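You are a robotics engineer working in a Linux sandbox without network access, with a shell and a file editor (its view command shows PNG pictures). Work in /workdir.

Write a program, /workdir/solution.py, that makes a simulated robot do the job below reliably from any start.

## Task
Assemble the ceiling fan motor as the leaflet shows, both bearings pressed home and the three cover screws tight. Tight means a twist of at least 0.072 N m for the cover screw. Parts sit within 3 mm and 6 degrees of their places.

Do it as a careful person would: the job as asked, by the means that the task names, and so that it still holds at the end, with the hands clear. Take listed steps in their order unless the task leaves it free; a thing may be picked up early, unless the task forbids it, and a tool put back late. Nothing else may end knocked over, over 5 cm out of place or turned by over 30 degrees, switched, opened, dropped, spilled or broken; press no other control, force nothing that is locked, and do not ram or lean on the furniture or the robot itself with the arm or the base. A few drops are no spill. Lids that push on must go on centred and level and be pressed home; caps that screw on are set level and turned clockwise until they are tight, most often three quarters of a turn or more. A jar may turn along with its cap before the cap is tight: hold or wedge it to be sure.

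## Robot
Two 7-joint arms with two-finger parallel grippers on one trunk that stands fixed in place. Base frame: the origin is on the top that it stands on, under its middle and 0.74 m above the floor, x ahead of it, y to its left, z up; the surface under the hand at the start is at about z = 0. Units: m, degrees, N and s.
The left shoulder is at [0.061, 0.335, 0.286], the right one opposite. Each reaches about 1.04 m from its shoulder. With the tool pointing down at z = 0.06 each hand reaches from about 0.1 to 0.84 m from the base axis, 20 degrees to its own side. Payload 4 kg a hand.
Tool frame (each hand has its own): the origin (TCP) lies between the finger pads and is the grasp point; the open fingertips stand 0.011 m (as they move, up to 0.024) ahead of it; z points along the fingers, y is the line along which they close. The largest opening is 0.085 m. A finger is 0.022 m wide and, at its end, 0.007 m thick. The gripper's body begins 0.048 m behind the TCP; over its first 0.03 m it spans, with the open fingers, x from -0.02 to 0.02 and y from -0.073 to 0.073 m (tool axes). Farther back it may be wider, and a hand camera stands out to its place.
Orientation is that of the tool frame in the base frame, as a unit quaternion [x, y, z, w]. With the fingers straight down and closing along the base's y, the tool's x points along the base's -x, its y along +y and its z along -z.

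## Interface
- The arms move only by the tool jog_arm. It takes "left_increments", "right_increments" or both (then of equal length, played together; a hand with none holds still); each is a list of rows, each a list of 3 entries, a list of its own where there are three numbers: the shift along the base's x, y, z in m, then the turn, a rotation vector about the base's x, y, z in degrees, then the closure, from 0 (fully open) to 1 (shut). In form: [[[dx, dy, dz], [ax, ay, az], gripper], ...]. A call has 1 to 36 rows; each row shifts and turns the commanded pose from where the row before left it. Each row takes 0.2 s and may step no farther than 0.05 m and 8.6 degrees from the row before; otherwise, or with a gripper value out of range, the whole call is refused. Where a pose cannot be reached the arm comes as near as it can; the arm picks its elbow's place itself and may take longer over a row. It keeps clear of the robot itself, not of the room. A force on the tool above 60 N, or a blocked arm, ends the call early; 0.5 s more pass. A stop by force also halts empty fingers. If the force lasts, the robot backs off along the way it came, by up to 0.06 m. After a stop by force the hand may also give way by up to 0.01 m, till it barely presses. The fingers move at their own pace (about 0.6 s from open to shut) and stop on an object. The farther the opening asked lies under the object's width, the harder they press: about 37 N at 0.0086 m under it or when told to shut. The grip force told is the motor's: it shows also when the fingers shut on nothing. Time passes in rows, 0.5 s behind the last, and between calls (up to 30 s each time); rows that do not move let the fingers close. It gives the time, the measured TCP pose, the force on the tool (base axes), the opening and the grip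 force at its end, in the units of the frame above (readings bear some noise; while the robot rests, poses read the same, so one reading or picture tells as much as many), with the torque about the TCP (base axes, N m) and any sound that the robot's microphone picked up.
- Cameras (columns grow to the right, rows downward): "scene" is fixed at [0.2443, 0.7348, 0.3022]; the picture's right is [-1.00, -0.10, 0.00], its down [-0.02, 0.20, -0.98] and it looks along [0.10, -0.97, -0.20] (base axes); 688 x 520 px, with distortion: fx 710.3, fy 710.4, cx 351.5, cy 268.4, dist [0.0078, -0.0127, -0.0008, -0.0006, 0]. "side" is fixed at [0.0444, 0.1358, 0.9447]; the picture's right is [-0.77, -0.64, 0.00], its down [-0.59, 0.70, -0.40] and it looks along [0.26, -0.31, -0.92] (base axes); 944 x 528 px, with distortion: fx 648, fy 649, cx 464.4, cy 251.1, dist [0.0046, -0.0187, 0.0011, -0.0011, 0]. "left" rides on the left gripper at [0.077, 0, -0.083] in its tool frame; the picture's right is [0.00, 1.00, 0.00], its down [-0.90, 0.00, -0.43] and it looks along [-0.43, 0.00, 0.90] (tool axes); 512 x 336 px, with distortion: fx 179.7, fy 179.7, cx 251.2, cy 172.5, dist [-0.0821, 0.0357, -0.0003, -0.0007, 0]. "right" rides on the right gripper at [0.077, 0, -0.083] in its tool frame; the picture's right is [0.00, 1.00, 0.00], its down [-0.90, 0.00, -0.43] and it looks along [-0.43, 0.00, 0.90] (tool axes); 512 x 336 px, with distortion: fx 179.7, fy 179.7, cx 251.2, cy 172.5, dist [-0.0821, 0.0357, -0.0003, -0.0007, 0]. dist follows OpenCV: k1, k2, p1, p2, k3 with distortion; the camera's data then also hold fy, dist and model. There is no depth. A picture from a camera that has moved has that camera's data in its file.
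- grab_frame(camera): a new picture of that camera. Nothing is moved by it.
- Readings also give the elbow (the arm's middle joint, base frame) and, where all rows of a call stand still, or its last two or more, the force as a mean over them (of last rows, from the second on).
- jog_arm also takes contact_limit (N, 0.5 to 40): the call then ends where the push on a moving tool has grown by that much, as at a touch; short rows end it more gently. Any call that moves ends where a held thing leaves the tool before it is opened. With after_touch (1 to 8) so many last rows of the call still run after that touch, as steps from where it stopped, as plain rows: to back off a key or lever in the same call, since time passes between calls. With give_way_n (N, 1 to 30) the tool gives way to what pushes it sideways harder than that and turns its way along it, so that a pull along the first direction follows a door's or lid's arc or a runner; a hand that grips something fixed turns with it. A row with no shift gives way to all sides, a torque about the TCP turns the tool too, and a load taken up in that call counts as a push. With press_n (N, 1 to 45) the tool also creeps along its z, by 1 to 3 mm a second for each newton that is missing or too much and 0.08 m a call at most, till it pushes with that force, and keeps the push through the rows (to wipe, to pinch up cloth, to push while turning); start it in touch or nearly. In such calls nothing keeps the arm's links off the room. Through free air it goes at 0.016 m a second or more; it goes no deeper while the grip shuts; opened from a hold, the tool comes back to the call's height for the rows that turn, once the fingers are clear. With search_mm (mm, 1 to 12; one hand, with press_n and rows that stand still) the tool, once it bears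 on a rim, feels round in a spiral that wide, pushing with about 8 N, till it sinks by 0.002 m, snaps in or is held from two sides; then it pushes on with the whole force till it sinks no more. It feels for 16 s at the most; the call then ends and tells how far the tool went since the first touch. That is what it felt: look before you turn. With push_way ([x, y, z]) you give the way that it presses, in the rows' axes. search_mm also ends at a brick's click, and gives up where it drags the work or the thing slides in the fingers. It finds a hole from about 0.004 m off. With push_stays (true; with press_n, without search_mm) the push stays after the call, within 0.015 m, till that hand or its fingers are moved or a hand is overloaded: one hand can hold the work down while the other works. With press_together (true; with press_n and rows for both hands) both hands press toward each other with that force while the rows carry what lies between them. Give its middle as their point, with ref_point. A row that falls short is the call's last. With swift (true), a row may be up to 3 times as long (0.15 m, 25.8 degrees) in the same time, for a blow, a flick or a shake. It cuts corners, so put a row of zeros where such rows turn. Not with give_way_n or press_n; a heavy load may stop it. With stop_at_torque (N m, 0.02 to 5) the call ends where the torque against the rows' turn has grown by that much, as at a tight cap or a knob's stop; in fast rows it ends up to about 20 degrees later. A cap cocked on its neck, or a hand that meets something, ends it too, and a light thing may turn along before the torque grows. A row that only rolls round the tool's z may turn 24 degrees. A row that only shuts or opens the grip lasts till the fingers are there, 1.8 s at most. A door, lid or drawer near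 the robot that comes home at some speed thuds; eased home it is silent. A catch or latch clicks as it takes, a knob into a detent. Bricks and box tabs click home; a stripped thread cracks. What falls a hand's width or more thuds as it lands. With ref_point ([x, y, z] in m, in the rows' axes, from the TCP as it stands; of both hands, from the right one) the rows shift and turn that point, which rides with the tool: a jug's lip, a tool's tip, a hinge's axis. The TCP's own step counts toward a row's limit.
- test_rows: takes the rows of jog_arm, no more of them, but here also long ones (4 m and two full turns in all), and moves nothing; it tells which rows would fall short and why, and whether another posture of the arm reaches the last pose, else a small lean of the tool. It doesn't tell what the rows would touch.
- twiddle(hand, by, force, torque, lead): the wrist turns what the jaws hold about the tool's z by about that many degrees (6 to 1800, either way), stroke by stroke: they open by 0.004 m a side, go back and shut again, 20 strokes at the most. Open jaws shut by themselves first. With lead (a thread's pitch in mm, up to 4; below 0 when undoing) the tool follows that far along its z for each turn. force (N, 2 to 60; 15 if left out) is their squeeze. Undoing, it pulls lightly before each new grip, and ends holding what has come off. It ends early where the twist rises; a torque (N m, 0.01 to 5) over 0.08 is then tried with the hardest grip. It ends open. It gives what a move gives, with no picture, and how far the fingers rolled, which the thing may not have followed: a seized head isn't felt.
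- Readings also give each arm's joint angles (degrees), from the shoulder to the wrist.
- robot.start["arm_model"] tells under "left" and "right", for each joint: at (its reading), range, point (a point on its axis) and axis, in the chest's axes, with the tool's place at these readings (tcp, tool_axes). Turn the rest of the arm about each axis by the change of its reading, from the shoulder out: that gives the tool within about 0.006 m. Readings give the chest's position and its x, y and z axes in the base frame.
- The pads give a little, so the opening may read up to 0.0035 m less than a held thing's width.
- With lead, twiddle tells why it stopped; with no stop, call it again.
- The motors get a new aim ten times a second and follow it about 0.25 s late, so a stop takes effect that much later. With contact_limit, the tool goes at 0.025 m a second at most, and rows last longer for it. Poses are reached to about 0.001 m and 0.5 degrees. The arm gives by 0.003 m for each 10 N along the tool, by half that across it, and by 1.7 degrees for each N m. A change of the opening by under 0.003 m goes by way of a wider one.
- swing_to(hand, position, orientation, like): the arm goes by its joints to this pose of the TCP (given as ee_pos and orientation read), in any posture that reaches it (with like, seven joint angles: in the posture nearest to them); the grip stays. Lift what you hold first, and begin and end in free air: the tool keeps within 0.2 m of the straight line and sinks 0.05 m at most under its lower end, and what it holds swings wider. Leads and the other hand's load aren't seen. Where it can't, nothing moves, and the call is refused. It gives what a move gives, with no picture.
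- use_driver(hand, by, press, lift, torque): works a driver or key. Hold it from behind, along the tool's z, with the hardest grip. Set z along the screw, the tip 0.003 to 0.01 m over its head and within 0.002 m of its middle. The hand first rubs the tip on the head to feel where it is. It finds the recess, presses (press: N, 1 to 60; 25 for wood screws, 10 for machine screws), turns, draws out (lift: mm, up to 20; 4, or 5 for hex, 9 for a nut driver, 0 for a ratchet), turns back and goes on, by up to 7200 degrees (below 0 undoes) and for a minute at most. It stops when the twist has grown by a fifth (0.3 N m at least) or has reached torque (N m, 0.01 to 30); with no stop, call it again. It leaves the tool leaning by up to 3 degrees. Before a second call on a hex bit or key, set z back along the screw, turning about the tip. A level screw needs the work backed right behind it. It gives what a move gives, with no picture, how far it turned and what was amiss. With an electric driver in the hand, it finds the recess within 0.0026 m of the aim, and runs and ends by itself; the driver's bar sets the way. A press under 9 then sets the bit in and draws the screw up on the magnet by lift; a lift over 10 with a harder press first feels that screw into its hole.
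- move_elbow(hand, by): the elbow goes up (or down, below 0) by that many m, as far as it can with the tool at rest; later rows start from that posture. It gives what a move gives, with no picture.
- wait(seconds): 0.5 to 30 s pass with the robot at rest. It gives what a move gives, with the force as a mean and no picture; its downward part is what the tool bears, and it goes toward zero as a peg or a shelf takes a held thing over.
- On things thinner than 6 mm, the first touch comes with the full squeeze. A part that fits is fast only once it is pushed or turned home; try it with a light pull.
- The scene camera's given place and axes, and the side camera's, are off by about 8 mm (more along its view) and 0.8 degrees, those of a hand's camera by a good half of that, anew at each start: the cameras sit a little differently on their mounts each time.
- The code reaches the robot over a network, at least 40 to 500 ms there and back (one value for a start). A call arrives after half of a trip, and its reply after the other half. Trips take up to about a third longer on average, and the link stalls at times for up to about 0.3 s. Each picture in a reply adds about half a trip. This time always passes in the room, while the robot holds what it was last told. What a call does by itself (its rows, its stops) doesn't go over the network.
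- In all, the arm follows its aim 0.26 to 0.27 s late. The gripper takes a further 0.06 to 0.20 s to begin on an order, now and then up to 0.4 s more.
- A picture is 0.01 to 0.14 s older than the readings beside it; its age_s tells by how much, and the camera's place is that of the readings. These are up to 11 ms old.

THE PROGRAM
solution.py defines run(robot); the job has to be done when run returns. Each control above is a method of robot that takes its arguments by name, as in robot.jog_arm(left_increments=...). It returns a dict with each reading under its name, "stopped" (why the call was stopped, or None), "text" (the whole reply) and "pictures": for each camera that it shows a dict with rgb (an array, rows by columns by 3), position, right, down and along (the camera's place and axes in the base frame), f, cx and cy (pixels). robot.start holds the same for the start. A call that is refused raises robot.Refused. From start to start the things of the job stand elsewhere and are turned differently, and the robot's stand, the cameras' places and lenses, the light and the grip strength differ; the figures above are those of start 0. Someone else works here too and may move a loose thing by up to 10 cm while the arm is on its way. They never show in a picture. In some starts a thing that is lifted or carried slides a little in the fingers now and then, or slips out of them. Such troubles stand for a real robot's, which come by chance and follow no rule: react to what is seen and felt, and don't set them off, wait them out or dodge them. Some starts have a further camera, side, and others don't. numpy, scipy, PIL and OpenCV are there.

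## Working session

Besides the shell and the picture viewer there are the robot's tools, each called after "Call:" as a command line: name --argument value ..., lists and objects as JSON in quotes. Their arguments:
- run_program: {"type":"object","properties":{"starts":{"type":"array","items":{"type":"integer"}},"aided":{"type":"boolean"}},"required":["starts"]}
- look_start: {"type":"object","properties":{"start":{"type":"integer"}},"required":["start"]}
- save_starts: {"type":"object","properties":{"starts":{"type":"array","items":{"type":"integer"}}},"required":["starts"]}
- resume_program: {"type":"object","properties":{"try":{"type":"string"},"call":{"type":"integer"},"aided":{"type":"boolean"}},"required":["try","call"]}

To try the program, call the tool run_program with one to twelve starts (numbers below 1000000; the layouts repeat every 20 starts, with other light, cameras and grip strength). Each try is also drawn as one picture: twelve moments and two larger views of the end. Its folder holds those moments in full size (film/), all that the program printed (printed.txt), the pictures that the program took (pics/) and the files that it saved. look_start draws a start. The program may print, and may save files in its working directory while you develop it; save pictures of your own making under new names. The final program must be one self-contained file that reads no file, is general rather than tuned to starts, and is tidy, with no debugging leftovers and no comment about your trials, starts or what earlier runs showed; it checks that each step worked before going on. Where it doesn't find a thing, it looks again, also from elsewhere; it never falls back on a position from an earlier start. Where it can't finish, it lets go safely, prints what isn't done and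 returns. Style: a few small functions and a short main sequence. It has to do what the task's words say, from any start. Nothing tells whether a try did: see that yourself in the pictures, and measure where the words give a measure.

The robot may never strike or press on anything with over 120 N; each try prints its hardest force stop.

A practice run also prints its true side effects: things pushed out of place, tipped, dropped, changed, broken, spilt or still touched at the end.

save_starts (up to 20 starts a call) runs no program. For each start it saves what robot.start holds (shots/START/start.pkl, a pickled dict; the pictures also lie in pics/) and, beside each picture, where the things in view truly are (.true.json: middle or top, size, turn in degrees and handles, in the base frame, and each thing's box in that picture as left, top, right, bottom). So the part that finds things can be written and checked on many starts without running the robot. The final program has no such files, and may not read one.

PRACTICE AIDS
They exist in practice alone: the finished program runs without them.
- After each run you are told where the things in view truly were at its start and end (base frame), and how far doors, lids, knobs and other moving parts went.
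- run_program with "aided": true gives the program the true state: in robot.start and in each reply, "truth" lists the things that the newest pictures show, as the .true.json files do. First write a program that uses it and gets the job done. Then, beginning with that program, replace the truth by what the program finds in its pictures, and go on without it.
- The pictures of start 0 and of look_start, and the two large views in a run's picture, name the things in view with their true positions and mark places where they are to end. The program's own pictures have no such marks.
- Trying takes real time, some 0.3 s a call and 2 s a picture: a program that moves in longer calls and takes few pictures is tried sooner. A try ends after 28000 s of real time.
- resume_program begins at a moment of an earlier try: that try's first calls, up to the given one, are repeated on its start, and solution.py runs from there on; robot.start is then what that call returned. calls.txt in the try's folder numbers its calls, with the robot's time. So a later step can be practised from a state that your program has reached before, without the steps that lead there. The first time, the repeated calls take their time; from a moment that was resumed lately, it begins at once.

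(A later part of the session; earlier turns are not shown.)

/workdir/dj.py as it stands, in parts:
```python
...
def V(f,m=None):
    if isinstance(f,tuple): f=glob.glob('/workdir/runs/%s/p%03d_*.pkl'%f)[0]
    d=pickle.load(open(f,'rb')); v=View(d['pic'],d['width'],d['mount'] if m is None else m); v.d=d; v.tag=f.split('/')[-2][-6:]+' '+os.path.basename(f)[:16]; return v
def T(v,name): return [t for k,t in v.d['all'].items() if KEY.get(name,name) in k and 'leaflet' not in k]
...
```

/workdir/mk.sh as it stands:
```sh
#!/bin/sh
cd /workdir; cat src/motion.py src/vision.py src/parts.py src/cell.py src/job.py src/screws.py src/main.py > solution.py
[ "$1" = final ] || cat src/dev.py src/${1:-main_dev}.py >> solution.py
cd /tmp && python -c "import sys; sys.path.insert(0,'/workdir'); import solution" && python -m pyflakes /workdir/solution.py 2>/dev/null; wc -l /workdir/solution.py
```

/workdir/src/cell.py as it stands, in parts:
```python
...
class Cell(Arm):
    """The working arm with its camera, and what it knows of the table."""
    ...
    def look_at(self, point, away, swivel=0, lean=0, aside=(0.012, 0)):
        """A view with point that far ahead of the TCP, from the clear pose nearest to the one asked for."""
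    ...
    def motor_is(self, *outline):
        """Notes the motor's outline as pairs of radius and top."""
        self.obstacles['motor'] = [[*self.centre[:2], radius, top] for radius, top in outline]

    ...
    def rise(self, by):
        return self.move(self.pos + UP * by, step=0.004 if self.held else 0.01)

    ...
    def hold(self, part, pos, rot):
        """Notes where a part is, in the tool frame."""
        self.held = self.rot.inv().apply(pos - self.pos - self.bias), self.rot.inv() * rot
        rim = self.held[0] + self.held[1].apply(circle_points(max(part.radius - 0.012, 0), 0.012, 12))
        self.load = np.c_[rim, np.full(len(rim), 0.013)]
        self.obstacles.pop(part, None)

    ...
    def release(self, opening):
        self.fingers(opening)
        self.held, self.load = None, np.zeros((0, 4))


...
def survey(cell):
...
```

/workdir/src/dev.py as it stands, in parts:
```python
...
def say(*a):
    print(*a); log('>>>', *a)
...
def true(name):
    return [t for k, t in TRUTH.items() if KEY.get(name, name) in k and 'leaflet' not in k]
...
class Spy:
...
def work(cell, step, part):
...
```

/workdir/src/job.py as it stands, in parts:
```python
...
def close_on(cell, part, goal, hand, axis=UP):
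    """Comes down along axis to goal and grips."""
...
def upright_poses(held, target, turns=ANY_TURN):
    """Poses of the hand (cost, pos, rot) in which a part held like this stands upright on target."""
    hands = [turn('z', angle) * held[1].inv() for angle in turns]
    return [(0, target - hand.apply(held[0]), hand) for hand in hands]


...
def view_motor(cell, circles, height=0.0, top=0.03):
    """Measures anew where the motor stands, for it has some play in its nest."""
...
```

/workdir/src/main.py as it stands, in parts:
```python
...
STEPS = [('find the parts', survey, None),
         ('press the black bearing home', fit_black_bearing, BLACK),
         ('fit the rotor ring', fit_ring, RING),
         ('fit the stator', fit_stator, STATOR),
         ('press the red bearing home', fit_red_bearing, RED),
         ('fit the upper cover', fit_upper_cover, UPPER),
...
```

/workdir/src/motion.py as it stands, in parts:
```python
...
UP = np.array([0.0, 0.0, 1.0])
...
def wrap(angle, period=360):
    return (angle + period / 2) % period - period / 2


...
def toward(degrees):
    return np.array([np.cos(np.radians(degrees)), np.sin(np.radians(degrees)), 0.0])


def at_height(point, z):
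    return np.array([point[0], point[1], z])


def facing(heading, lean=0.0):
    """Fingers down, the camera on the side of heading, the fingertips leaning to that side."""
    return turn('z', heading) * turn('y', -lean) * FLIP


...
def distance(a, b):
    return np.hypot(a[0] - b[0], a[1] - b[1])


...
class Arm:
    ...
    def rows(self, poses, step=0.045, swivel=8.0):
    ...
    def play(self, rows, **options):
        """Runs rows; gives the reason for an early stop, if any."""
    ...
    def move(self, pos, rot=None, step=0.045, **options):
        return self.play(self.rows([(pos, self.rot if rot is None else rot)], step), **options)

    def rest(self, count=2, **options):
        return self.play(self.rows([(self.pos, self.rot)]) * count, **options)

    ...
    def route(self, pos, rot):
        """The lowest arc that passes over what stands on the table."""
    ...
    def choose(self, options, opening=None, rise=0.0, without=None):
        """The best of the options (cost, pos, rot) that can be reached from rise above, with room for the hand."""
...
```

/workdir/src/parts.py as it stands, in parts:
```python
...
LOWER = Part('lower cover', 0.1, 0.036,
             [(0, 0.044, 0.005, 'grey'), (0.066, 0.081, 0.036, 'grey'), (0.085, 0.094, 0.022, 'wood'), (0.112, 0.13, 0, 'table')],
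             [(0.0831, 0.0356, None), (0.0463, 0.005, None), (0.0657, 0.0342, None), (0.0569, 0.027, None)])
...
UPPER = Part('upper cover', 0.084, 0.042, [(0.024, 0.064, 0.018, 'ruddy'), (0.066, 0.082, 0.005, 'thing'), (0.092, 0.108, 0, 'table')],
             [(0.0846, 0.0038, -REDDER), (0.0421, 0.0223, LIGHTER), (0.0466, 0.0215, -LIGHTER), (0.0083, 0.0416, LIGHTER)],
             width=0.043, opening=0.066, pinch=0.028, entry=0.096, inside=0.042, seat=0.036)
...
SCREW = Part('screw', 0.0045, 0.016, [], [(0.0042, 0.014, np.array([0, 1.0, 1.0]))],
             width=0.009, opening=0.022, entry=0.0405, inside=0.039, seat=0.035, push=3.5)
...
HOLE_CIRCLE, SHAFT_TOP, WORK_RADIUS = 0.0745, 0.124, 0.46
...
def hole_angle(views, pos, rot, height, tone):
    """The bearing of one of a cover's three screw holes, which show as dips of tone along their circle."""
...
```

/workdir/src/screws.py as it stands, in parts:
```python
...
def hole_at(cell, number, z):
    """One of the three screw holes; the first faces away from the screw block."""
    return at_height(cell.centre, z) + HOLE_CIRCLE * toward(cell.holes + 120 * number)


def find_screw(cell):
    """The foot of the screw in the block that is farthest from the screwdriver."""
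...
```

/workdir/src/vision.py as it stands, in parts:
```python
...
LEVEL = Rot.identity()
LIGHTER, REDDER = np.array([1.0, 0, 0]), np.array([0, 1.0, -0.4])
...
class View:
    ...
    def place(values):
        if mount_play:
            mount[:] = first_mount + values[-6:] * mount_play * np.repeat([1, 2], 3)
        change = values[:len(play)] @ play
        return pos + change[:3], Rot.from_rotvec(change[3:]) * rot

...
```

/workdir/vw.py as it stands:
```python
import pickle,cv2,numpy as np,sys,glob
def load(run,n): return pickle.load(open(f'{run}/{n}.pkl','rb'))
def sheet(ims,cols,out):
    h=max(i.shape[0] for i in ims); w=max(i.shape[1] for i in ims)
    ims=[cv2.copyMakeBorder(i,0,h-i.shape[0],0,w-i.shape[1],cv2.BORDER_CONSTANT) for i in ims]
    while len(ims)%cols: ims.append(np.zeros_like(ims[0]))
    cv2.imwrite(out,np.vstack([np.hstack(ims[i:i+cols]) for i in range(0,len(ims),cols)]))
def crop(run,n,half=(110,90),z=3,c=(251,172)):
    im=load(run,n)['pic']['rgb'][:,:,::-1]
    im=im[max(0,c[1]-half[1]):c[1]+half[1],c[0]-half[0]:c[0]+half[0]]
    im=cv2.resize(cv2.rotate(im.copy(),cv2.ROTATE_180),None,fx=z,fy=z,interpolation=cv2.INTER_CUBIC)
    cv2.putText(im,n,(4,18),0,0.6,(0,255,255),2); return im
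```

View /workdir/v/a.png

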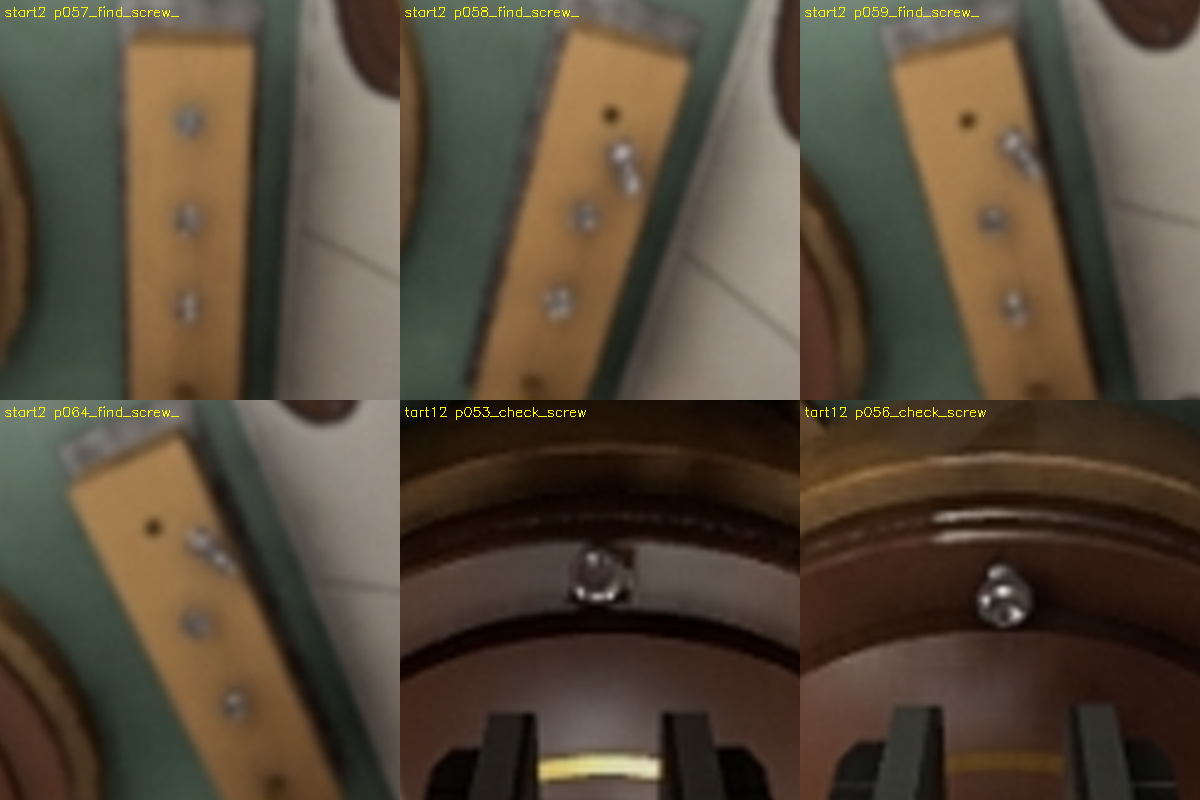

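```bash
cd /workdir; python - <<'E'
from dj import *
v=V(('023_start2',58)); print(T(v,'screw')[0]); print([ (k,t['centre'],t.get('size')) for k,t in v.d['all'].items()])
E
cat src/main_x.py; cat ed.py; ls runs/023_start26/pics | tail -5; grep -c . runs/023_start26/calls.txt
```

```text
{'name': 'cover screw', 'centre': [0.513, -0.349, 0.044], 'size': [0.009, 0.009, 0.016], 'yaw': -161.0, 'tilt': 78, 'foot_top_z': [0.036, 0.051]}
[('rotor ring', [0.361, -0.379, 0.036], [0.128, 0.128, 0.018]), ('wound stator', [0.361, -0.379, 0.066], [0.1, 0.1, 0.115]), ('upper motor cover', [0.362, -0.378, 0.057], [0.165, 0.168, 0.042]), ('grey dust seal', [0.151, -0.381, 0.005], [0.032, 0.032, 0.01]), ('small black bearing', [0.361, -0.379, 0.013], [0.032, 0.032, 0.01]), ('large red bearing', [0.361, -0.379, 0.06], [0.035, 0.035, 0.011]), ('yellow screwdriver', [0.505, -0.428, 0.083], [0.026, 0.026, 0.157]), ('lower motor cover', [0.361, -0.379, 0.018], [0.165, 0.168, 0.036]), ('stator block', [0.473, -0.518, 0.008], [0.08, 0.08, 0.016]), ('ceiling fan motor leaflet', [0.637, -0.38, 0.133], [0.42, 0.193, 0.265]), ('large stator', [0.36, 0.27, 0.061], [0.125, 0.125, 0.108]), ('blue sleeve', [0.32, 0.13, 0.03], [0.007, 0.007, 0.032]), ('red sleeve', [0.32, 0.09, 0.03], [0.007, 0.007, 0.032]), ('yellow sleeve', [0.32, 0.01, 0.03], [0.007, 0.007, 0.032]), ('black sleeve', [0.32, 0.05, 0.03], [0.007, 0.007, 0.032]), ('sleeve rack', [0.32, 0.07, 0.014], [0.16, 0.044, 0.028]), ('shielded bearing', [0.44, 0.1, 0.005], [0.032, 0.032, 0.01]), ('cover screw6', [0.513, -0.349, 0.044], [0.009, 0.009, 0.016]), ('cover screw7', [0.505, -0.365, 0.041], [0.009, 0.009, 0.016]), ('cover screw8', [0.505, -0.395, 0.041], [0.009, 0.009, 0.016])]


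def run(robot):
    cell = Cell(Spy(robot)); cell.robot.calls = 0
    park(cell.idle_arm, -20); unfold(cell)
    cell.overview(-20, 0.4, 0)
    cell.overview(5, 0.37, 0)
    def ring():
        note(robot.grab_frame(camera='right')); t = true('rotor ring')[0]
        return t
    def state():
        t = ring()
        return '%.1f/%d/%.1f' % (1000 * (cell.pos[2] + cell.bias[2] - t['centre'][2] + 0.009 - 0.0243), t['tilt'], 1000 * cell.width)
    low = true('lower')[0]['centre']; cell.obstacles['m'] = [[*low[:2], 0.1, 0.04]]
    cell.obstacles['s'] = [[*true('stator')[0]['centre'][:2], 0.05, 0.12]]
    for pinch, step, go in ((0.005, 0.01, 0.045), (0.005, 0.003, 0.02), (0.002, 0.01, 0.045), (0.002, 0.003, 0.02), (0.001, 0.01, 0.045)):
        RING.pinch = pinch; out = []
        try:
            pos = at_height(ring()['centre'], 0)
            goal, hand = cell.choose(grasps(RING, pos, LEVEL), RING.opening, 0.05)
            cell.opening = RING.opening
            cell.travel(goal + 0.05 * UP, hand); cell.look()
            close_on(cell, RING, goal - cell.bias, hand)
            out.append('err %.1f f%.1f' % (1000 * (cell.pos + cell.bias - goal)[2], cell.reading['right_grip_force']))
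            cell.hold(RING, pos, LEVEL); cell.load = np.zeros((0, 4))
            cell.move(cell.pos + UP * 0.03, step=step); cell.look(); out.append(state())
            up = cell.pos
            for _ in range(2):
                cell.play(cell.rows([(up + UP * 0.14, hand), (up + [0.12, 0.12, 0.14], hand), (up + UP * 0.14, hand), (up, hand)], go)); cell.look(); out.append(state())
            out.append('T %s' % cell.reading['right_ft_torque'])
            cell.sink(0.04, step=0.003)
        except Trouble as e: out.append(str(e))
        cell.release(RING.opening); cell.rise(0.06); cell.look()
        print(pinch, step, *out)
def sub(path, old, new, count=1):
    path = '/workdir/src/%s.py' % path
    s = open(path).read()
    assert old in s, (path, old)
    open(path, 'w').write(s.replace(old, new, count))
def between(path, a, b, new):
    path = '/workdir/src/%s.py' % path
    s = open(path).read()
    i = s.index(a); j = s.index(b, i) if b else len(s)
    open(path, 'w').write(s[:i] + new + s[j:])
979_right.png
993_right.json
993_right.png
999_right.json
999_right.png
2481
```

View /workdir/runs/023_start2/film.png

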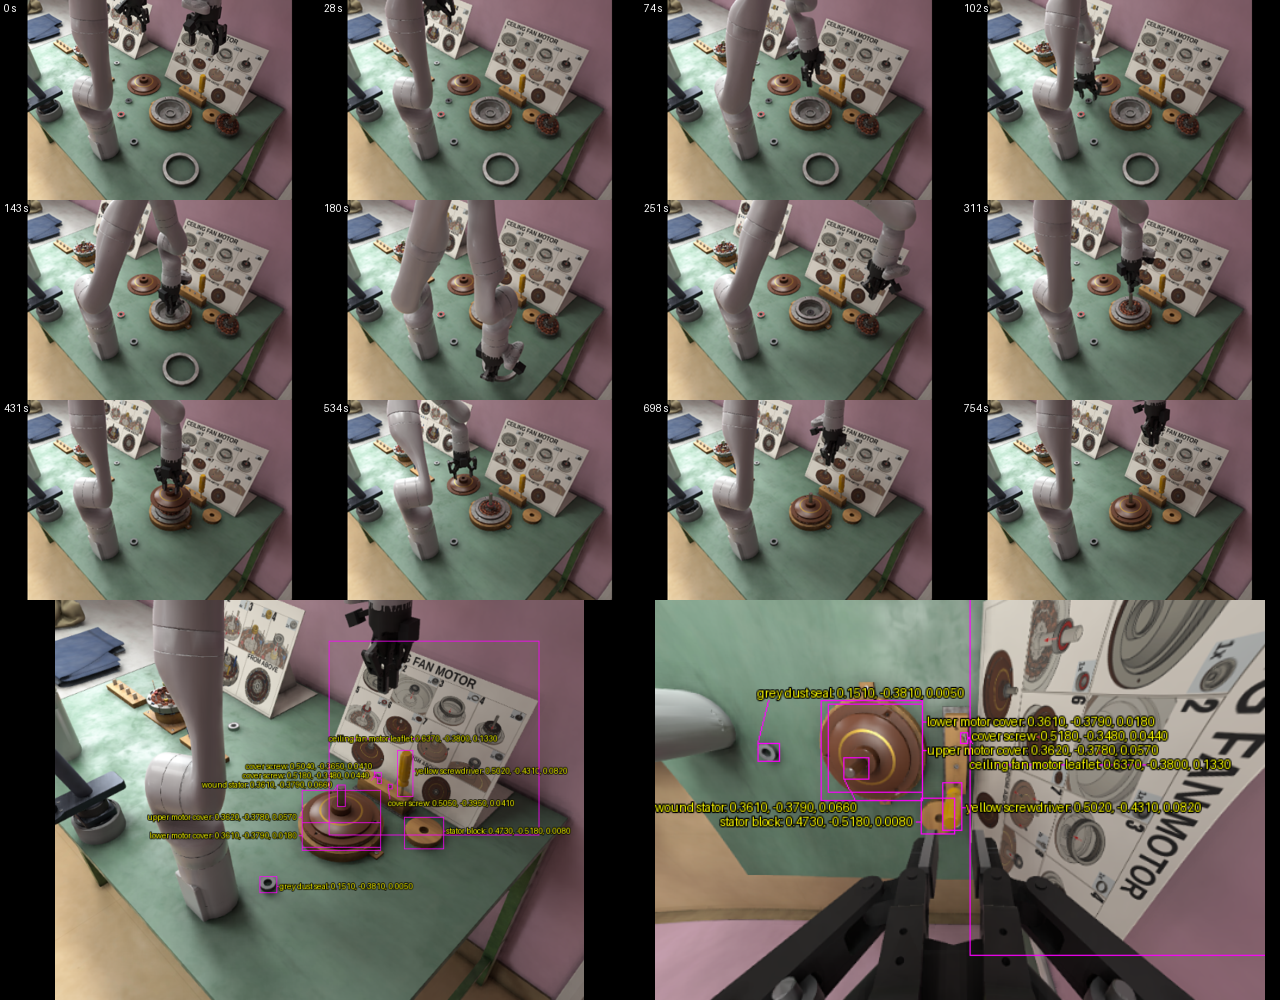

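```bash
cd /workdir; cp -r src old/src023; cat > src/main_x.py <<'E'


def quick_motor(cell):
    survey(cell)
    views = view_motor(cell, LOWER.circles)
    cell.holes = hole_angle(views, cell.centre, LEVEL, LOWER.height, LIGHTER)
    def cover(cell):
        place(cell, UPPER, cell.centre, cell.holes + np.array([0, 120, 240]))
    STEPS.append(('cover', cover, UPPER))
    work(cell, cover, UPPER)
    cell.motor_is((LOWER.radius, 0.045), (0.067, 0.058), (0.022, 0.078), (0.01, SHAFT_TOP))
    view_motor(cell, UPPER.circles, UPPER.seat, 0.075)
    cell.holes = cell.kit + 180 + wrap(cell.holes - cell.kit - 180, 120)
    cell.variation = 0


def drop_one(cell, number, rng):
    lean, along, swivel = (-15, 0.004, 0) if number else (-4, 0.006, 180)
    foot, hand = find_screw(cell), facing(cell.kit + 90, lean)
    cell.move(foot - hand.apply([along, 0, 0.165]), hand)
    goal, back = foot + UP * 0.014 - hand.apply([along, 0, 0.0213]), -hand.apply(UP)
    cell.opening = SCREW.opening
    cell.move(goal + 0.025 * back, hand)
    close_on(cell, SCREW, goal, hand, back)
    cell.hold(SCREW, foot, LEVEL)
    cell.rise(0.014)
    far = rng.random() < 0.35
    cell.move(cell.pos + (0.1 if far else rng.uniform(0.02, 0.1)) * back, step=0.02)
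    if far:
        goal, hand = cell.choose(upright_poses(cell.held, hole_at(cell, number, SCREW.seat), [cell.holes + 120 * number + swivel - cell.kit - 90]), None, 0.045, 'motor')
        poses = cell.route(goal + UP * 0.045, hand)
        cell.play(cell.rows(poses[:int(len(poses) * rng.uniform(0.15, 1))], 0.021))
    where = cell.foot
    cell.release(0.014); cell.rest(8); cell.rise(0.03)
    return where


def kit_xy(cell, p):
    d = np.subtract(p, cell.centre)
    return [int(1000 * d @ toward(cell.kit)), int(1000 * d @ toward(cell.kit + 90)), int(1000 * p[2])]


def wide(cell, where, swivel):
    return cell.look_at(at_height(where, 0.03), 0.16, swivel)


def near(cell, where, swivel):
    return cell.look_at(np.array(where), 0.09, swivel)


def run(robot):
    cell = Cell(Spy(robot))
    rng = np.random.default_rng(int(1e4 * abs(robot.start['right_ee_pos'][0] + robot.start['right_contact_force'][0] + robot.start['left_contact_force'][1])))
    try:
        quick_motor(cell)
        seen = []
        for number in range(3):
            try:
                where = drop_one(cell, number, rng)
            except Trouble as e:
                say('trouble', e); cell.release(0.022); cell.rise(0.1); continue
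            for swivel in (-60, 60): wide(cell, where, swivel)
            new = [t for t in true('screw') if (t['tilt'] > 20) and all(distance(t['centre'], s) > 0.004 for s in seen)]
            say('drop', kit_xy(cell, where), [(kit_xy(cell, t['centre']), t['tilt']) for t in new])
            for t in new[:1]:
                seen.append(t['centre'])
                for swivel in (-75, 0, 75):
                    try: near(cell, t['centre'], swivel)
                    except Trouble as e: say(e)
    except Exception: say(traceback.format_exc()[-600:])
E
./mk.sh main_x
```

```text
1406 /workdir/solution.py
```

Call:
run_program --starts '[0,2,8,18,23,26,29,31,35,36,1,12]' --aided true

```text
start 0: the program ran to its end; ended at 295 s after 214 calls; force stops 0; side effects: none; picture: runs/024_start0/film.png
truly, at the start (base frame, m): rotor ring middle [0.251, -0.306, 0.009], turned 102.0 degrees; wound stator middle [0.43, -0.264, 0.061], turned -81.0 degrees; upper motor cover middle [0.415, 0.145, 0.021], turned -70.0 degrees; grey dust seal middle [0.231, -0.133, 0.005], turned 180.0 degrees; small black bearing middle [0.201, 0.006, 0.005], turned 68.0 degrees; large red bearing middle [0.187, 0.086, 0.006], turned 75.0 degrees; cover screw middle [0.505, -0.035, 0.041], turned -90.0 degrees; cover screw middle [0.505, -0.065, 0.041], turned -90.0 degrees; cover screw middle [0.505, -0.095, 0.041], turned -90.0 degrees; yellow screwdriver middle [0.505, -0.128, 0.083], turned -90.0 degrees; stator block middle [0.43, -0.264, 0.008], turned -81.0 degrees; ceiling fan motor leaflet middle [0.637, -0.08, 0.133], turned -90.0 degrees; lower motor cover middle [0.36, -0.08, 0.018], turned -90.0 degrees; yellow sleeve middle [0.32, 0.31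, 0.03], turned -90.0 degrees; black sleeve middle [0.32, 0.35, 0.03], turned -90.0 degrees; shielded bearing middle [0.44, 0.4, 0.005], turned -90.0 degrees
truly, at the end (base frame, m): rotor ring middle [0.251, -0.306, 0.009], turned 102.0 degrees; wound stator middle [0.43, -0.264, 0.061], turned -81.0 degrees; upper motor cover middle [0.36, -0.08, 0.057], turned -90.0 degrees; grey dust seal middle [0.231, -0.133, 0.005], turned 180.0 degrees; small black bearing middle [0.201, 0.006, 0.005], turned 68.0 degrees; large red bearing middle [0.187, 0.086, 0.006], turned 75.0 degrees; cover screw middle [0.502, 0.037, 0.004], turned -20.0 degrees; cover screw middle [0.505, -0.065, 0.041], turned -90.0 degrees; cover screw middle [0.505, -0.095, 0.041], turned -90.0 degrees; yellow screwdriver middle [0.505, -0.128, 0.083], turned -90.0 degrees; ceiling fan motor leaflet middle [0.637, -0.08, 0.133], turned -90.0 degrees; lower motor cover middle [0.36, -0.08, 0.018], turned -90.0 degrees; stator block middle [0.43, -0.264, 0.008], turned -81.0 degrees; yellow sleeve middle [0.32, 0.31, 0.03], turned -90.0 degrees; black sleeve middle [0.32, 0.35, 0.03], turned -90.0 degrees; shielded bearing middle [0.44, 0.4, 0.005], turned -90.0 degrees
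drop [145, 49, 131] []
drop [145, 54, 71] []
drop [145, 63, 77] [([144, 114, 4], 78)]

start 2: the program ran to its end; ended at 306 s after 227 calls; force stops 0; side effects: none; picture: runs/024_start2/film.png
truly, at the start (base frame, m): rotor ring middle [0.187, -0.592, 0.009], turned 164.0 degrees; wound stator middle [0.459, -0.609, 0.056], turned -86.0 degrees; upper motor cover middle [0.423, -0.142, 0.021], turned -79.0 degrees; grey dust seal middle [0.151, -0.381, 0.005], turned 120.0 degrees; small black bearing middle [0.288, -0.184, 0.005], turned 179.0 degrees; large red bearing middle [0.208, -0.23, 0.006], turned -36.0 degrees; cover screw middle [0.505, -0.335, 0.041], turned -90.0 degrees; cover screw middle [0.505, -0.365, 0.041], turned -90.0 degrees; cover screw middle [0.505, -0.395, 0.041], turned -90.0 degrees; yellow screwdriver middle [0.505, -0.428, 0.083], turned -90.0 degrees; yellow sleeve middle [0.32, 0.01, 0.03], turned -90.0 degrees; black sleeve middle [0.32, 0.05, 0.03], turned -90.0 degrees; shielded bearing middle [0.44, 0.1, 0.005], turned -90.0 degrees; red sleeve middle [0.32, 0.09, 0.03], turned -90.0 degrees; sleeve rack middle [0.32, 0.07, 0.014], turned -90.0 degrees; lower motor cover middle [0.36, -0.38, 0.018], turned -90.0 degrees
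truly, at the end (base frame, m): rotor ring middle [0.187, -0.592, 0.009], turned 164.0 degrees; wound stator middle [0.459, -0.609, 0.056], turned -86.0 degrees; upper motor cover middle [0.361, -0.38, 0.057], turned -87.0 degrees; grey dust seal middle [0.151, -0.381, 0.005], turned 120.0 degrees; small black bearing middle [0.288, -0.184, 0.005], turned 179.0 degrees; large red bearing middle [0.208, -0.23, 0.006], turned -36.0 degrees; cover screw middle [0.533, -0.299, 0.004], turned 59.0 degrees; cover screw middle [0.498, -0.35, 0.043], turned -93.0 degrees; cover screw middle [0.503, -0.385, 0.048], turned -88.0 degrees; yellow screwdriver middle [0.505, -0.428, 0.083], turned -90.0 degrees; ceiling fan motor leaflet middle [0.637, -0.38, 0.133], turned -90.0 degrees; lower motor cover middle [0.36, -0.38, 0.018], turned -90.0 degrees; stator block middle [0.473, -0.518, 0.008], turned -91.0 degrees
drop [146, 47, 115] [([173, 77, 4], 78)]
drop [143, 19, 76] [([137, 27, 43], 78)]
drop [141, -6, 80] []

start 8: the program ran to its end; ended at 326 s after 239 calls; force stops 0; side effects: none; picture: runs/024_start8/film.png
truly, at the start (base frame, m): rotor ring middle [0.163, -0.57, 0.009], turned 28.0 degrees; wound stator middle [0.415, -0.609, 0.056], turned 65.0 degrees; upper motor cover middle [0.411, -0.178, 0.021], turned 81.0 degrees; grey dust seal middle [0.133, -0.398, 0.005], turned 57.0 degrees; small black bearing middle [0.251, -0.238, 0.005], turned -26.0 degrees; large red bearing middle [0.174, -0.312, 0.006], turned 140.0 degrees; cover screw middle [0.505, -0.335, 0.041], turned -90.0 degrees; cover screw middle [0.505, -0.365, 0.041], turned -90.0 degrees; cover screw middle [0.505, -0.395, 0.041], turned -90.0 degrees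; yellow screwdriver middle [0.505, -0.428, 0.083], turned -90.0 degrees; stator block middle [0.471, -0.532, 0.008], turned -107.0 degrees; ceiling fan motor leaflet middle [0.637, -0.38, 0.133], turned -90.0 degrees; lower motor cover middle [0.36, -0.38, 0.018], turned -90.0 degrees; yellow sleeve middle [0.32, 0.01, 0.03], turned -90.0 degrees; black sleeve middle [0.32, 0.05, 0.03], turned -90.0 degrees; red sleeve middle [0.32, 0.09, 0.03], turned -90.0 degrees
truly, at the end (base frame, m): rotor ring middle [0.163, -0.57, 0.009], turned 28.0 degrees; wound stator middle [0.415, -0.609, 0.056], turned 65.0 degrees; upper motor cover middle [0.36, -0.38, 0.057], turned 30.0 degrees; grey dust seal middle [0.133, -0.398, 0.005], turned 57.0 degrees; small black bearing middle [0.251, -0.238, 0.005], turned -26.0 degrees; large red bearing middle [0.174, -0.312, 0.006], turned 140.0 degrees; cover screw middle [0.493, -0.349, 0.044], turned -150.0 degrees; cover screw middle [0.467, -0.342, 0.004], turned -61.0 degrees; cover screw middle [0.505, -0.395, 0.041], turned -90.0 degrees; yellow screwdriver middle [0.505, -0.428, 0.083], turned -90.0 degrees; lower motor cover middle [0.36, -0.38, 0.018], turned -90.0 degrees; ceiling fan motor leaflet middle [0.637, -0.38, 0.133], turned -90.0 degrees; stator block middle [0.471, -0.532, 0.008], turned -107.0 degrees; yellow sleeve middle [0.32, 0.01, 0.03], turned -90.0 degrees; black sleeve middle [0.32, 0.05, 0.03], turned -90.0 degrees
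[cover] Trouble: the upper cover has moved
drop [147, 44, 83] []
drop [128, 37, 137] [([134, 29, 44], 78)]
drop [124, 44, 131] [([108, 36, 4], 78)]

start 18: the program ran to its end; ended at 308 s after 213 calls; force stops 0; side effects: none; picture: runs/024_start18/film.png
truly, at the start (base frame, m): rotor ring middle [0.284, -0.361, 0.009], turned 135.0 degrees; wound stator middle [0.459, -0.361, 0.061], turned -65.0 degrees; upper motor cover middle [0.407, 0.113, 0.021], turned 100.0 degrees; grey dust seal middle [0.498, -0.235, 0.005], turned -34.0 degrees; small black bearing middle [0.434, -0.255, 0.005], turned -79.0 degrees; large red bearing middle [0.202, 0.173, 0.006], turned -172.0 degrees; cover screw middle [0.505, -0.085, 0.041], turned -90.0 degrees; cover screw middle [0.505, -0.115, 0.041], turned -90.0 degrees; cover screw middle [0.505, -0.145, 0.041], turned -90.0 degrees; yellow screwdriver middle [0.505, -0.178, 0.083], turned -90.0 degrees; stator block middle [0.459, -0.361, 0.008], turned -65.0 degrees; ceiling fan motor leaflet middle [0.637, -0.13, 0.133], turned -90.0 degrees; lower motor cover middle [0.36, -0.13, 0.018], turned -90.0 degrees; yellow sleeve middle [0.32, 0.26, 0.03], turned -90.0 degrees
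truly, at the end (base frame, m): rotor ring middle [0.284, -0.361, 0.009], turned 135.0 degrees; wound stator middle [0.459, -0.361, 0.061], turned -65.0 degrees; upper motor cover middle [0.361, -0.13, 0.057], turned 30.0 degrees; grey dust seal middle [0.498, -0.235, 0.005], turned -34.0 degrees; small black bearing middle [0.434, -0.255, 0.005], turned -79.0 degrees; large red bearing middle [0.202, 0.173, 0.006], turned -172.0 degrees; cover screw middle [0.536, -0.09, 0.004], turned -177.0 degrees; cover screw middle [0.504, -0.096, 0.048], turned -71.0 degrees; cover screw middle [0.505, -0.145, 0.041], turned -90.0 degrees; yellow screwdriver middle [0.505, -0.178, 0.083], turned -90.0 degrees; ceiling fan motor leaflet middle [0.637, -0.13, 0.133], turned -90.0 degrees; lower motor cover middle [0.36, -0.13, 0.018], turned -90.0 degrees; stator block middle [0.459, -0.361, 0.008], turned -65.0 degrees; large stator middle [0.36, 0.52, 0.061], turned -90.0 degrees; yellow sleeve middle [0.32, 0.26, 0.03], turned -90.0 degrees
drop [144, 49, 136] [([174, 39, 4], 78)]
drop [144, 27, 90] []
drop [142, 31, 73] []

start 23: the program ran to its end; ended at 278 s after 203 calls; force stops 0; side effects: none; picture: runs/024_start23/film.png
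truly, at the start (base frame, m): rotor ring middle [0.57, -0.62, 0.009], turned 57.0 degrees; wound stator middle [0.703, -0.347, 0.056], turned -118.0 degrees; upper motor cover middle [0.375, -0.161, 0.021], turned 57.0 degrees; grey dust seal middle [0.591, -0.449, 0.005], turned -77.0 degrees; small black bearing middle [0.345, -0.43, 0.005], turned 101.0 degrees; large red bearing middle [0.439, -0.487, 0.006], turned -173.0 degrees; cover screw middle [0.594, -0.162, 0.041], turned -45.0 degrees; cover screw middle [0.615, -0.184, 0.041], turned -45.0 degrees; cover screw middle [0.636, -0.205, 0.041], turned -45.0 degrees; yellow sleeve middle [0.219, -0.049, 0.03], turned -45.0 degrees; black sleeve middle [0.191, -0.021, 0.03], turned -45.0 degrees; red sleeve middle [0.163, 0.007, 0.03], turned -45.0 degrees; sleeve rack middle [0.177, -0.007, 0.014], turned -45.0 degrees; shielded bearing middle [0.24, 0.099, 0.005], turned -45.0 degrees; blue sleeve middle [0.134, 0.035, 0.03], turned -45.0 degrees; lower motor cover middle [0.523, -0.297, 0.018], turned -45.0 degrees
truly, at the end (base frame, m): rotor ring middle [0.57, -0.62, 0.009], turned 57.0 degrees; wound stator middle [0.703, -0.347, 0.056], turned -118.0 degrees; upper motor cover middle [0.523, -0.296, 0.057], turned 76.0 degrees; grey dust seal middle [0.591, -0.449, 0.005], turned -77.0 degrees; small black bearing middle [0.345, -0.43, 0.005], turned 101.0 degrees; large red bearing middle [0.439, -0.487, 0.006], turned -173.0 degrees; cover screw middle [0.564, -0.131, 0.008], turned -63.0 degrees; cover screw middle [0.615, -0.184, 0.041], turned -45.0 degrees; cover screw middle [0.636, -0.205, 0.041], turned -45.0 degrees; yellow screwdriver middle [0.66, -0.228, 0.083], turned -45.0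 degrees; ceiling fan motor leaflet middle [0.708, -0.094, 0.133], turned -45.0 degrees; lower motor cover middle [0.523, -0.297, 0.018], turned -45.0 degrees; stator block middle [0.752, -0.395, 0.008], turned -39.0 degrees; stator leaflet middle [0.257, 0.356, 0.133], turned -45.0 degrees; yellow sleeve middle [0.219, -0.049, 0.03], turned -45.0 degrees; black sleeve middle [0.191, -0.021, 0.03], turned -45.0 degrees
drop [146, 44, 125] []
drop [146, 55, 93] []
drop [148, 80, 137] []

start 26: the program ran to its end; ended at 367 s after 217 calls; force stops 0; side effects: none; picture: runs/024_start26/film.png
truly, at the start (base frame, m): rotor ring middle [0.518, -0.592, 0.009], turned -89.0 degrees; wound stator middle [0.765, -0.431, 0.056], turned 93.0 degrees; upper motor cover middle [0.409, -0.138, 0.021], turned -137.0 degrees; grey dust seal middle [0.375, -0.49, 0.005], turned -91.0 degrees; small black bearing middle [0.212, -0.141, 0.005], turned 47.0 degrees; large red bearing middle [0.276, -0.241, 0.006], turned -9.0 degrees; cover screw middle [0.594, -0.163, 0.041], turned -45.0 degrees; cover screw middle [0.615, -0.184, 0.041], turned -45.0 degrees; cover screw middle [0.636, -0.205, 0.041], turned -45.0 degrees; ceiling fan motor leaflet middle [0.715, -0.098, 0.133], turned -44.0 degrees; yellow screwdriver middle [0.66, -0.228, 0.083], turned -45.0 degrees; yellow sleeve middle [0.219, -0.049, 0.03], turned -45.0 degrees; lower motor cover middle [0.523, -0.297, 0.018], turned -45.0 degrees; black sleeve middle [0.191, -0.021, 0.03], turned -45.0 degrees; shielded bearing middle [0.24, 0.099, 0.005], turned -45.0 degrees; red sleeve middle [0.163, 0.007, 0.03], turned -45.0 degrees
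truly, at the end (base frame, m): rotor ring middle [0.518, -0.592, 0.009], turned -89.0 degrees; wound stator middle [0.765, -0.431, 0.056], turned 93.0 degrees; upper motor cover middle [0.525, -0.297, 0.057], turned -165.0 degrees; grey dust seal middle [0.375, -0.49, 0.005], turned -91.0 degrees; small black bearing middle [0.212, -0.141, 0.005], turned 47.0 degrees; large red bearing middle [0.276, -0.241, 0.006], turned -9.0 degrees; cover screw middle [0.603, -0.136, 0.008], turned -45.0 degrees; cover screw middle [0.586, -0.155, 0.048], turned -16.0 degrees; cover screw middle [0.636, -0.205, 0.041], turned -45.0 degrees; yellow screwdriver middle [0.66, -0.228, 0.083], turned -45.0 degrees; ceiling fan motor leaflet middle [0.715, -0.098, 0.133], turned -44.0 degrees; lower motor cover middle [0.523, -0.297, 0.018], turned -45.0 degrees; stator block middle [0.714, -0.366, 0.008], turned -44.0 degrees; stator leaflet middle [0.257, 0.356, 0.133], turned -45.0 degrees; yellow sleeve middle [0.219, -0.049, 0.03], turned -45.0 degrees; shielded bearing middle [0.24, 0.099, 0.005], turned -45.0 degrees
drop [144, 44, 127] [([170, 51, 8], 123)]
drop [144, 24, 105] []
drop [144, 48, 141] []

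start 29: the program ran to its end; ended at 305 s after 214 calls; force stops 0; side effects: none; picture: runs/024_start29/film.png
truly, at the start (base frame, m): rotor ring middle [0.589, -0.619, 0.009], turned -111.0 degrees; wound stator middle [0.736, -0.399, 0.061], turned -35.0 degrees; upper motor cover middle [0.385, -0.112, 0.021], turned -34.0 degrees; grey dust seal middle [0.495, -0.445, 0.005], turned -78.0 degrees; small black bearing middle [0.311, -0.337, 0.005], turned 167.0 degrees; large red bearing middle [0.221, -0.361, 0.006], turned 129.0 degrees; yellow screwdriver middle [0.66, -0.228, 0.083], turned -45.0 degrees; ceiling fan motor leaflet middle [0.717, -0.1, 0.133], turned -43.0 degrees; lower motor cover middle [0.523, -0.297, 0.018], turned -45.0 degrees; yellow sleeve middle [0.219, -0.049, 0.03], turned -45.0 degrees; black sleeve middle [0.191, -0.021, 0.03], turned -45.0 degrees; shielded bearing middle [0.24, 0.099, 0.005], turned -45.0 degrees; red sleeve middle [0.163, 0.007, 0.03], turned -45.0 degrees
truly, at the end (base frame, m): rotor ring middle [0.589, -0.619, 0.009], turned -111.0 degrees; wound stator middle [0.736, -0.399, 0.061], turned -35.0 degrees; upper motor cover middle [0.525, -0.297, 0.057], turned -45.0 degrees; grey dust seal middle [0.495, -0.445, 0.005], turned -78.0 degrees; small black bearing middle [0.311, -0.337, 0.005], turned 167.0 degrees; large red bearing middle [0.221, -0.361, 0.006], turned 129.0 degrees; cover screw middle [0.552, -0.117, 0.003], turned -99.0 degrees; cover screw middle [0.604, -0.174, 0.048], turned -42.0 degrees; cover screw middle [0.636, -0.205, 0.041], turned -45.0 degrees; yellow screwdriver middle [0.66, -0.228, 0.083], turned -45.0 degrees; ceiling fan motor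 leaflet middle [0.717, -0.1, 0.133], turned -43.0 degrees; lower motor cover middle [0.523, -0.297, 0.018], turned -45.0 degrees; stator block middle [0.736, -0.399, 0.008], turned -35.0 degrees; stator leaflet middle [0.257, 0.356, 0.133], turned -45.0 degrees; yellow sleeve middle [0.219, -0.049, 0.03], turned -45.0 degrees; shielded bearing middle [0.24, 0.099, 0.005], turned -45.0 degrees
drop [144, 47, 100] []
drop [146, 60, 106] [([149, 103, 3], 78)]
drop [144, 26, 101] []

start 31: the program ran to its end; ended at 374 s after 227 calls; force stops 0; side effects: none; picture: runs/024_start31/film.png
truly, at the start (base frame, m): rotor ring middle [0.292, -0.305, 0.009], turned 112.0 degrees; wound stator middle [0.456, -0.262, 0.061], turned -92.0 degrees; upper motor cover middle [0.412, 0.154, 0.021], turned -76.0 degrees; grey dust seal middle [0.113, -0.046, 0.005], turned 50.0 degrees; small black bearing middle [0.226, -0.124, 0.005], turned 115.0 degrees; large red bearing middle [0.222, 0.155, 0.006], turned 47.0 degrees; cover screw middle [0.505, -0.035, 0.041], turned -90.0 degrees; cover screw middle [0.505, -0.065, 0.041], turned -90.0 degrees; cover screw middle [0.505, -0.095, 0.041], turned -90.0 degrees; yellow screwdriver middle [0.505, -0.128, 0.083], turned -90.0 degrees; ceiling fan motor leaflet middle [0.637, -0.08, 0.133], turned -90.0 degrees; lower motor cover middle [0.36, -0.08, 0.018], turned -90.0 degrees; stator block middle [0.456, -0.262, 0.008], turned -92.0 degrees; yellow sleeve middle [0.32, 0.31, 0.03], turned -90.0 degrees; black sleeve middle [0.32, 0.35, 0.03], turned -90.0 degrees; red sleeve middle [0.32, 0.39, 0.03], turned -90.0 degrees
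truly, at the end (base frame, m): rotor ring middle [0.292, -0.305, 0.009], turned 112.0 degrees; wound stator middle [0.456, -0.262, 0.061], turned -92.0 degrees; upper motor cover middle [0.355, -0.077, 0.057], turned -89.0 degrees; grey dust seal middle [0.113, -0.046, 0.005], turned 50.0 degrees; small black bearing middle [0.226, -0.124, 0.005], turned 115.0 degrees; large red bearing middle [0.222, 0.155, 0.006], turned 47.0 degrees; cover screw middle [0.501, 0.025, 0.008], turned 77.0 degrees; cover screw middle [0.513, -0.035, 0.044], turned -20.0 degrees; cover screw middle [0.505, -0.095, 0.041], turned -90.0 degrees; yellow screwdriver middle [0.505, -0.128, 0.083], turned -90.0 degrees; ceiling fan motor leaflet middle [0.637, -0.08, 0.133], turned -90.0 degrees; lower motor cover middle [0.36, -0.08, 0.018], turned -90.0 degrees; stator block middle [0.456, -0.262, 0.008], turned -92.0 degrees; large stator middle [0.36, 0.57, 0.061], turned -90.0 degrees; yellow sleeve middle [0.32, 0.31, 0.03], turned -90.0 degrees
drop [150, 43, 94] []
drop [150, 59, 113] [([147, 100, 8], 180)]
drop [150, 32, 135] [([158, 40, 44], 78)]

start 35: the program ran to its end; ended at 252 s after 193 calls; force stops 0; side effects: none; picture: runs/024_start35/film.png
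truly, at the start (base frame, m): rotor ring middle [0.235, -0.284, 0.009], turned -172.0 degrees; wound stator middle [0.443, -0.253, 0.056], turned 64.0 degrees; upper motor cover middle [0.424, 0.14, 0.021], turned 80.0 degrees; grey dust seal middle [0.236, -0.144, 0.005], turned -82.0 degrees; small black bearing middle [0.16, -0.044, 0.005], turned -39.0 degrees; large red bearing middle [0.256, 0.087, 0.006], turned -117.0 degrees; cover screw middle [0.505, -0.035, 0.041], turned -90.0 degrees; cover screw middle [0.505, -0.065, 0.041], turned -90.0 degrees; cover screw middle [0.505, -0.095, 0.041], turned -90.0 degrees; yellow screwdriver middle [0.505, -0.128, 0.083], turned -90.0 degrees; ceiling fan motor leaflet middle [0.638, -0.086, 0.133], turned -92.0 degrees; stator block middle [0.467, -0.32, 0.008], turned -92.0 degrees; lower motor cover middle [0.36, -0.08, 0.018], turned -90.0 degrees; yellow sleeve middle [0.32, 0.31, 0.03], turned -90.0 degrees
truly, at the end (base frame, m): rotor ring middle [0.235, -0.284, 0.009], turned -172.0 degrees; wound stator middle [0.443, -0.253, 0.056], turned 64.0 degrees; upper motor cover middle [0.36, -0.08, 0.057], turned 29.0 degrees; grey dust seal middle [0.236, -0.144, 0.005], turned -82.0 degrees; small black bearing middle [0.16, -0.044, 0.005], turned -39.0 degrees; large red bearing middle [0.256, 0.087, 0.006], turned -117.0 degrees; cover screw middle [0.51, -0.035, 0.043], turned -90.0 degrees; cover screw middle [0.505, -0.065, 0.041], turned -90.0 degrees; cover screw middle [0.505, -0.095, 0.041], turned -90.0 degrees; yellow screwdriver middle [0.505, -0.128, 0.083], turned -90.0 degrees; ceiling fan motor leaflet middle [0.638, -0.086, 0.133], turned -92.0 degrees; lower motor cover middle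 [0.36, -0.08, 0.018], turned -90.0 degrees; stator block middle [0.467, -0.32, 0.008], turned -92.0 degrees; large stator middle [0.36, 0.57, 0.061], turned -90.0 degrees; yellow sleeve middle [0.32, 0.31, 0.03], turned -90.0 degrees; black sleeve middle [0.32, 0.35, 0.03], turned -90.0 degrees
drop [144, 47, 70] [([150, 45, 43], 71)]
trouble the fingers missed the screw
trouble the fingers missed the screw

start 36: the program ran to its end; ended at 278 s after 204 calls; force stops 0; side effects: none; picture: runs/024_start36/film.png
truly, at the start (base frame, m): rotor ring middle [0.265, -0.278, 0.009], turned 110.0 degrees; wound stator middle [0.444, -0.237, 0.056], turned 82.0 degrees; upper motor cover middle [0.4, 0.162, 0.021], turned -75.0 degrees; grey dust seal middle [0.217, 0.024, 0.005], turned 15.0 degrees; small black bearing middle [0.194, -0.109, 0.005], turned 56.0 degrees; large red bearing middle [0.243, 0.078, 0.006], turned -85.0 degrees; cover screw middle [0.505, -0.035, 0.041], turned -90.0 degrees; cover screw middle [0.505, -0.065, 0.041], turned -90.0 degrees; cover screw middle [0.505, -0.095, 0.041], turned -90.0 degrees; yellow screwdriver middle [0.505, -0.128, 0.083], turned -90.0 degrees; stator block middle [0.474, -0.308, 0.008], turned -101.0 degrees; lower motor cover middle [0.36, -0.08, 0.018], turned -90.0 degrees; yellow sleeve middle [0.32, 0.31, 0.03], turned -90.0 degrees; ceiling fan motor leaflet middle [0.638, -0.092, 0.133], turned -91.0 degrees; black sleeve middle [0.32, 0.35, 0.03], turned -90.0 degrees; red sleeve middle [0.32, 0.39, 0.03], turned -90.0 degrees
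truly, at the end (base frame, m): rotor ring middle [0.265, -0.278, 0.009], turned 110.0 degrees; wound stator middle [0.444, -0.237, 0.056], turned 82.0 degrees; upper motor cover middle [0.361, -0.08, 0.057], turned -90.0 degrees; grey dust seal middle [0.217, 0.024, 0.005], turned 15.0 degrees; small black bearing middle [0.194, -0.109, 0.005], turned 56.0 degrees; large red bearing middle [0.243, 0.078, 0.006], turned -85.0 degrees; cover screw middle [0.504, -0.01, 0.011], turned -90.0 degrees; cover screw middle [0.504, -0.049, 0.048], turned -90.0 degrees; cover screw middle [0.505, -0.095, 0.041], turned -90.0 degrees; yellow screwdriver middle [0.505, -0.128, 0.083], turned -90.0 degrees; ceiling fan motor leaflet middle [0.638, -0.092, 0.133], turned -91.0 degrees; lower motor cover middle [0.36, -0.08, 0.018], turned -90.0 degrees; stator block middle [0.474, -0.308, 0.008], turned -101.0 degrees; large stator middle [0.36, 0.57, 0.061], turned -90.0 degrees; yellow sleeve middle [0.32, 0.31, 0.03], turned -90.0 degrees
drop [143, 46, 74] []
drop [142, 71, 142] []
drop [143, 31, 111] []

start 1: the program ran to its end; ended at 308 s after 192 calls; force stops 0; side effects: none; picture: runs/024_start1/film.png
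truly, at the start (base frame, m): rotor ring middle [0.204, -0.28, 0.009], turned 20.0 degrees; wound stator middle [0.448, -0.332, 0.061], turned -109.0 degrees; upper motor cover middle [0.419, 0.141, 0.021], turned -74.0 degrees; grey dust seal middle [0.465, -0.225, 0.005], turned -128.0 degrees; small black bearing middle [0.24, 0.102, 0.005], turned -173.0 degrees; large red bearing middle [0.204, -0.091, 0.006], turned -160.0 degrees; cover screw middle [0.505, -0.035, 0.041], turned -90.0 degrees; cover screw middle [0.505, -0.065, 0.041], turned -90.0 degrees; cover screw middle [0.505, -0.095, 0.041], turned -90.0 degrees; yellow screwdriver middle [0.505, -0.128, 0.083], turned -90.0 degrees; yellow sleeve middle [0.32, 0.31, 0.03], turned -90.0 degrees; lower motor cover middle [0.36, -0.08, 0.018], turned -90.0 degrees; stator block middle [0.448, -0.332, 0.008], turned -109.0 degrees; black sleeve middle [0.32, 0.35, 0.03], turned -90.0 degrees; ceiling fan motor leaflet middle [0.637, -0.08, 0.133], turned -90.0 degrees; red sleeve middle [0.32, 0.39, 0.03], turned -90.0 degrees
truly, at the end (base frame, m): rotor ring middle [0.204, -0.28, 0.009], turned 20.0 degrees; wound stator middle [0.448, -0.332, 0.061], turned -109.0 degrees; upper motor cover middle [0.36, -0.079, 0.057], turned -90.0 degrees; grey dust seal middle [0.465, -0.225, 0.005], turned -128.0 degrees; small black bearing middle [0.24, 0.102, 0.005], turned -173.0 degrees; large red bearing middle [0.204, -0.091, 0.006], turned -160.0 degrees; cover screw middle [0.504, -0.04, 0.043], turned -58.0 degrees; cover screw middle [0.505, -0.065, 0.041], turned -90.0 degrees; cover screw middle [0.505, -0.095, 0.041], turned -90.0 degrees; yellow screwdriver middle [0.505, -0.128, 0.083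], turned -90.0 degrees; ceiling fan motor leaflet middle [0.637, -0.08, 0.133], turned -90.0 degrees; lower motor cover middle [0.36, -0.08, 0.018], turned -90.0 degrees; stator block middle [0.448, -0.332, 0.008], turned -109.0 degrees; large stator middle [0.36, 0.57, 0.061], turned -90.0 degrees; yellow sleeve middle [0.32, 0.31, 0.03], turned -90.0 degrees
drop [145, 43, 86] [([147, 35, 43], 73)]
trouble the fingers missed the screw
trouble the fingers missed the screw

start 12: the program ran to its end; ended at 316 s after 214 calls; force stops 0; side effects: none; picture: runs/024_start12/film.png
truly, at the start (base frame, m): rotor ring middle [0.236, -0.296, 0.009], turned -176.0 degrees; wound stator middle [0.412, -0.309, 0.056], turned 176.0 degrees; upper motor cover middle [0.367, 0.162, 0.021], turned -178.0 degrees; grey dust seal middle [0.139, -0.133, 0.005], turned 1.0 degrees; small black bearing middle [0.187, 0.049, 0.005], turned 10.0 degrees; large red bearing middle [0.121, 0.116, 0.006], turned 130.0 degrees; cover screw middle [0.505, -0.035, 0.041], turned -90.0 degrees; cover screw middle [0.505, -0.065, 0.041], turned -90.0 degrees; cover screw middle [0.505, -0.095, 0.041], turned -90.0 degrees; yellow screwdriver middle [0.505, -0.128, 0.083], turned -90.0 degrees; stator block middle [0.47, -0.272, 0.008], turned -116.0 degrees; ceiling fan motor leaflet middle [0.637, -0.08, 0.133], turned -90.0 degrees; lower motor cover middle [0.36, -0.08, 0.018], turned -90.0 degrees; yellow sleeve middle [0.32, 0.31, 0.03], turned -90.0 degrees; black sleeve middle [0.32, 0.35, 0.03], turned -90.0 degrees; red sleeve middle [0.32, 0.39, 0.03], turned -90.0 degrees
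truly, at the end (base frame, m): rotor ring middle [0.236, -0.296, 0.009], turned -176.0 degrees; wound stator middle [0.412, -0.309, 0.056], turned 176.0 degrees; upper motor cover middle [0.36, -0.079, 0.057], turned 150.0 degrees; grey dust seal middle [0.139, -0.133, 0.005], turned 1.0 degrees; small black bearing middle [0.187, 0.049, 0.005], turned 10.0 degrees; large red bearing middle [0.121, 0.116, 0.006], turned 130.0 degrees; cover screw middle [0.531, -0.023, 0.005], turned -125.0 degrees; cover screw middle [0.439, -0.014, 0.008], turned -95.0 degrees; cover screw middle [0.505, -0.095, 0.041], turned -90.0 degrees; yellow screwdriver middle [0.505, -0.128, 0.083], turned -90.0 degrees; lower motor cover middle [0.36, -0.08, 0.018], turned -90.0 degrees; ceiling fan motor leaflet middle [0.637, -0.08, 0.133], turned -90.0 degrees; stator block middle [0.47, -0.272, 0.008], turned -116.0 degrees; yellow sleeve middle [0.32, 0.31, 0.03], turned -90.0 degrees; large stator middle [0.36, 0.57, 0.061], turned -90.0 degrees; black sleeve middle [0.32, 0.35, 0.03], turned -90.0 degrees
drop [145, 46, 125] [([171, 52, 5], 92)]
drop [145, 30, 126] []
drop [80, 65, 106] []
```

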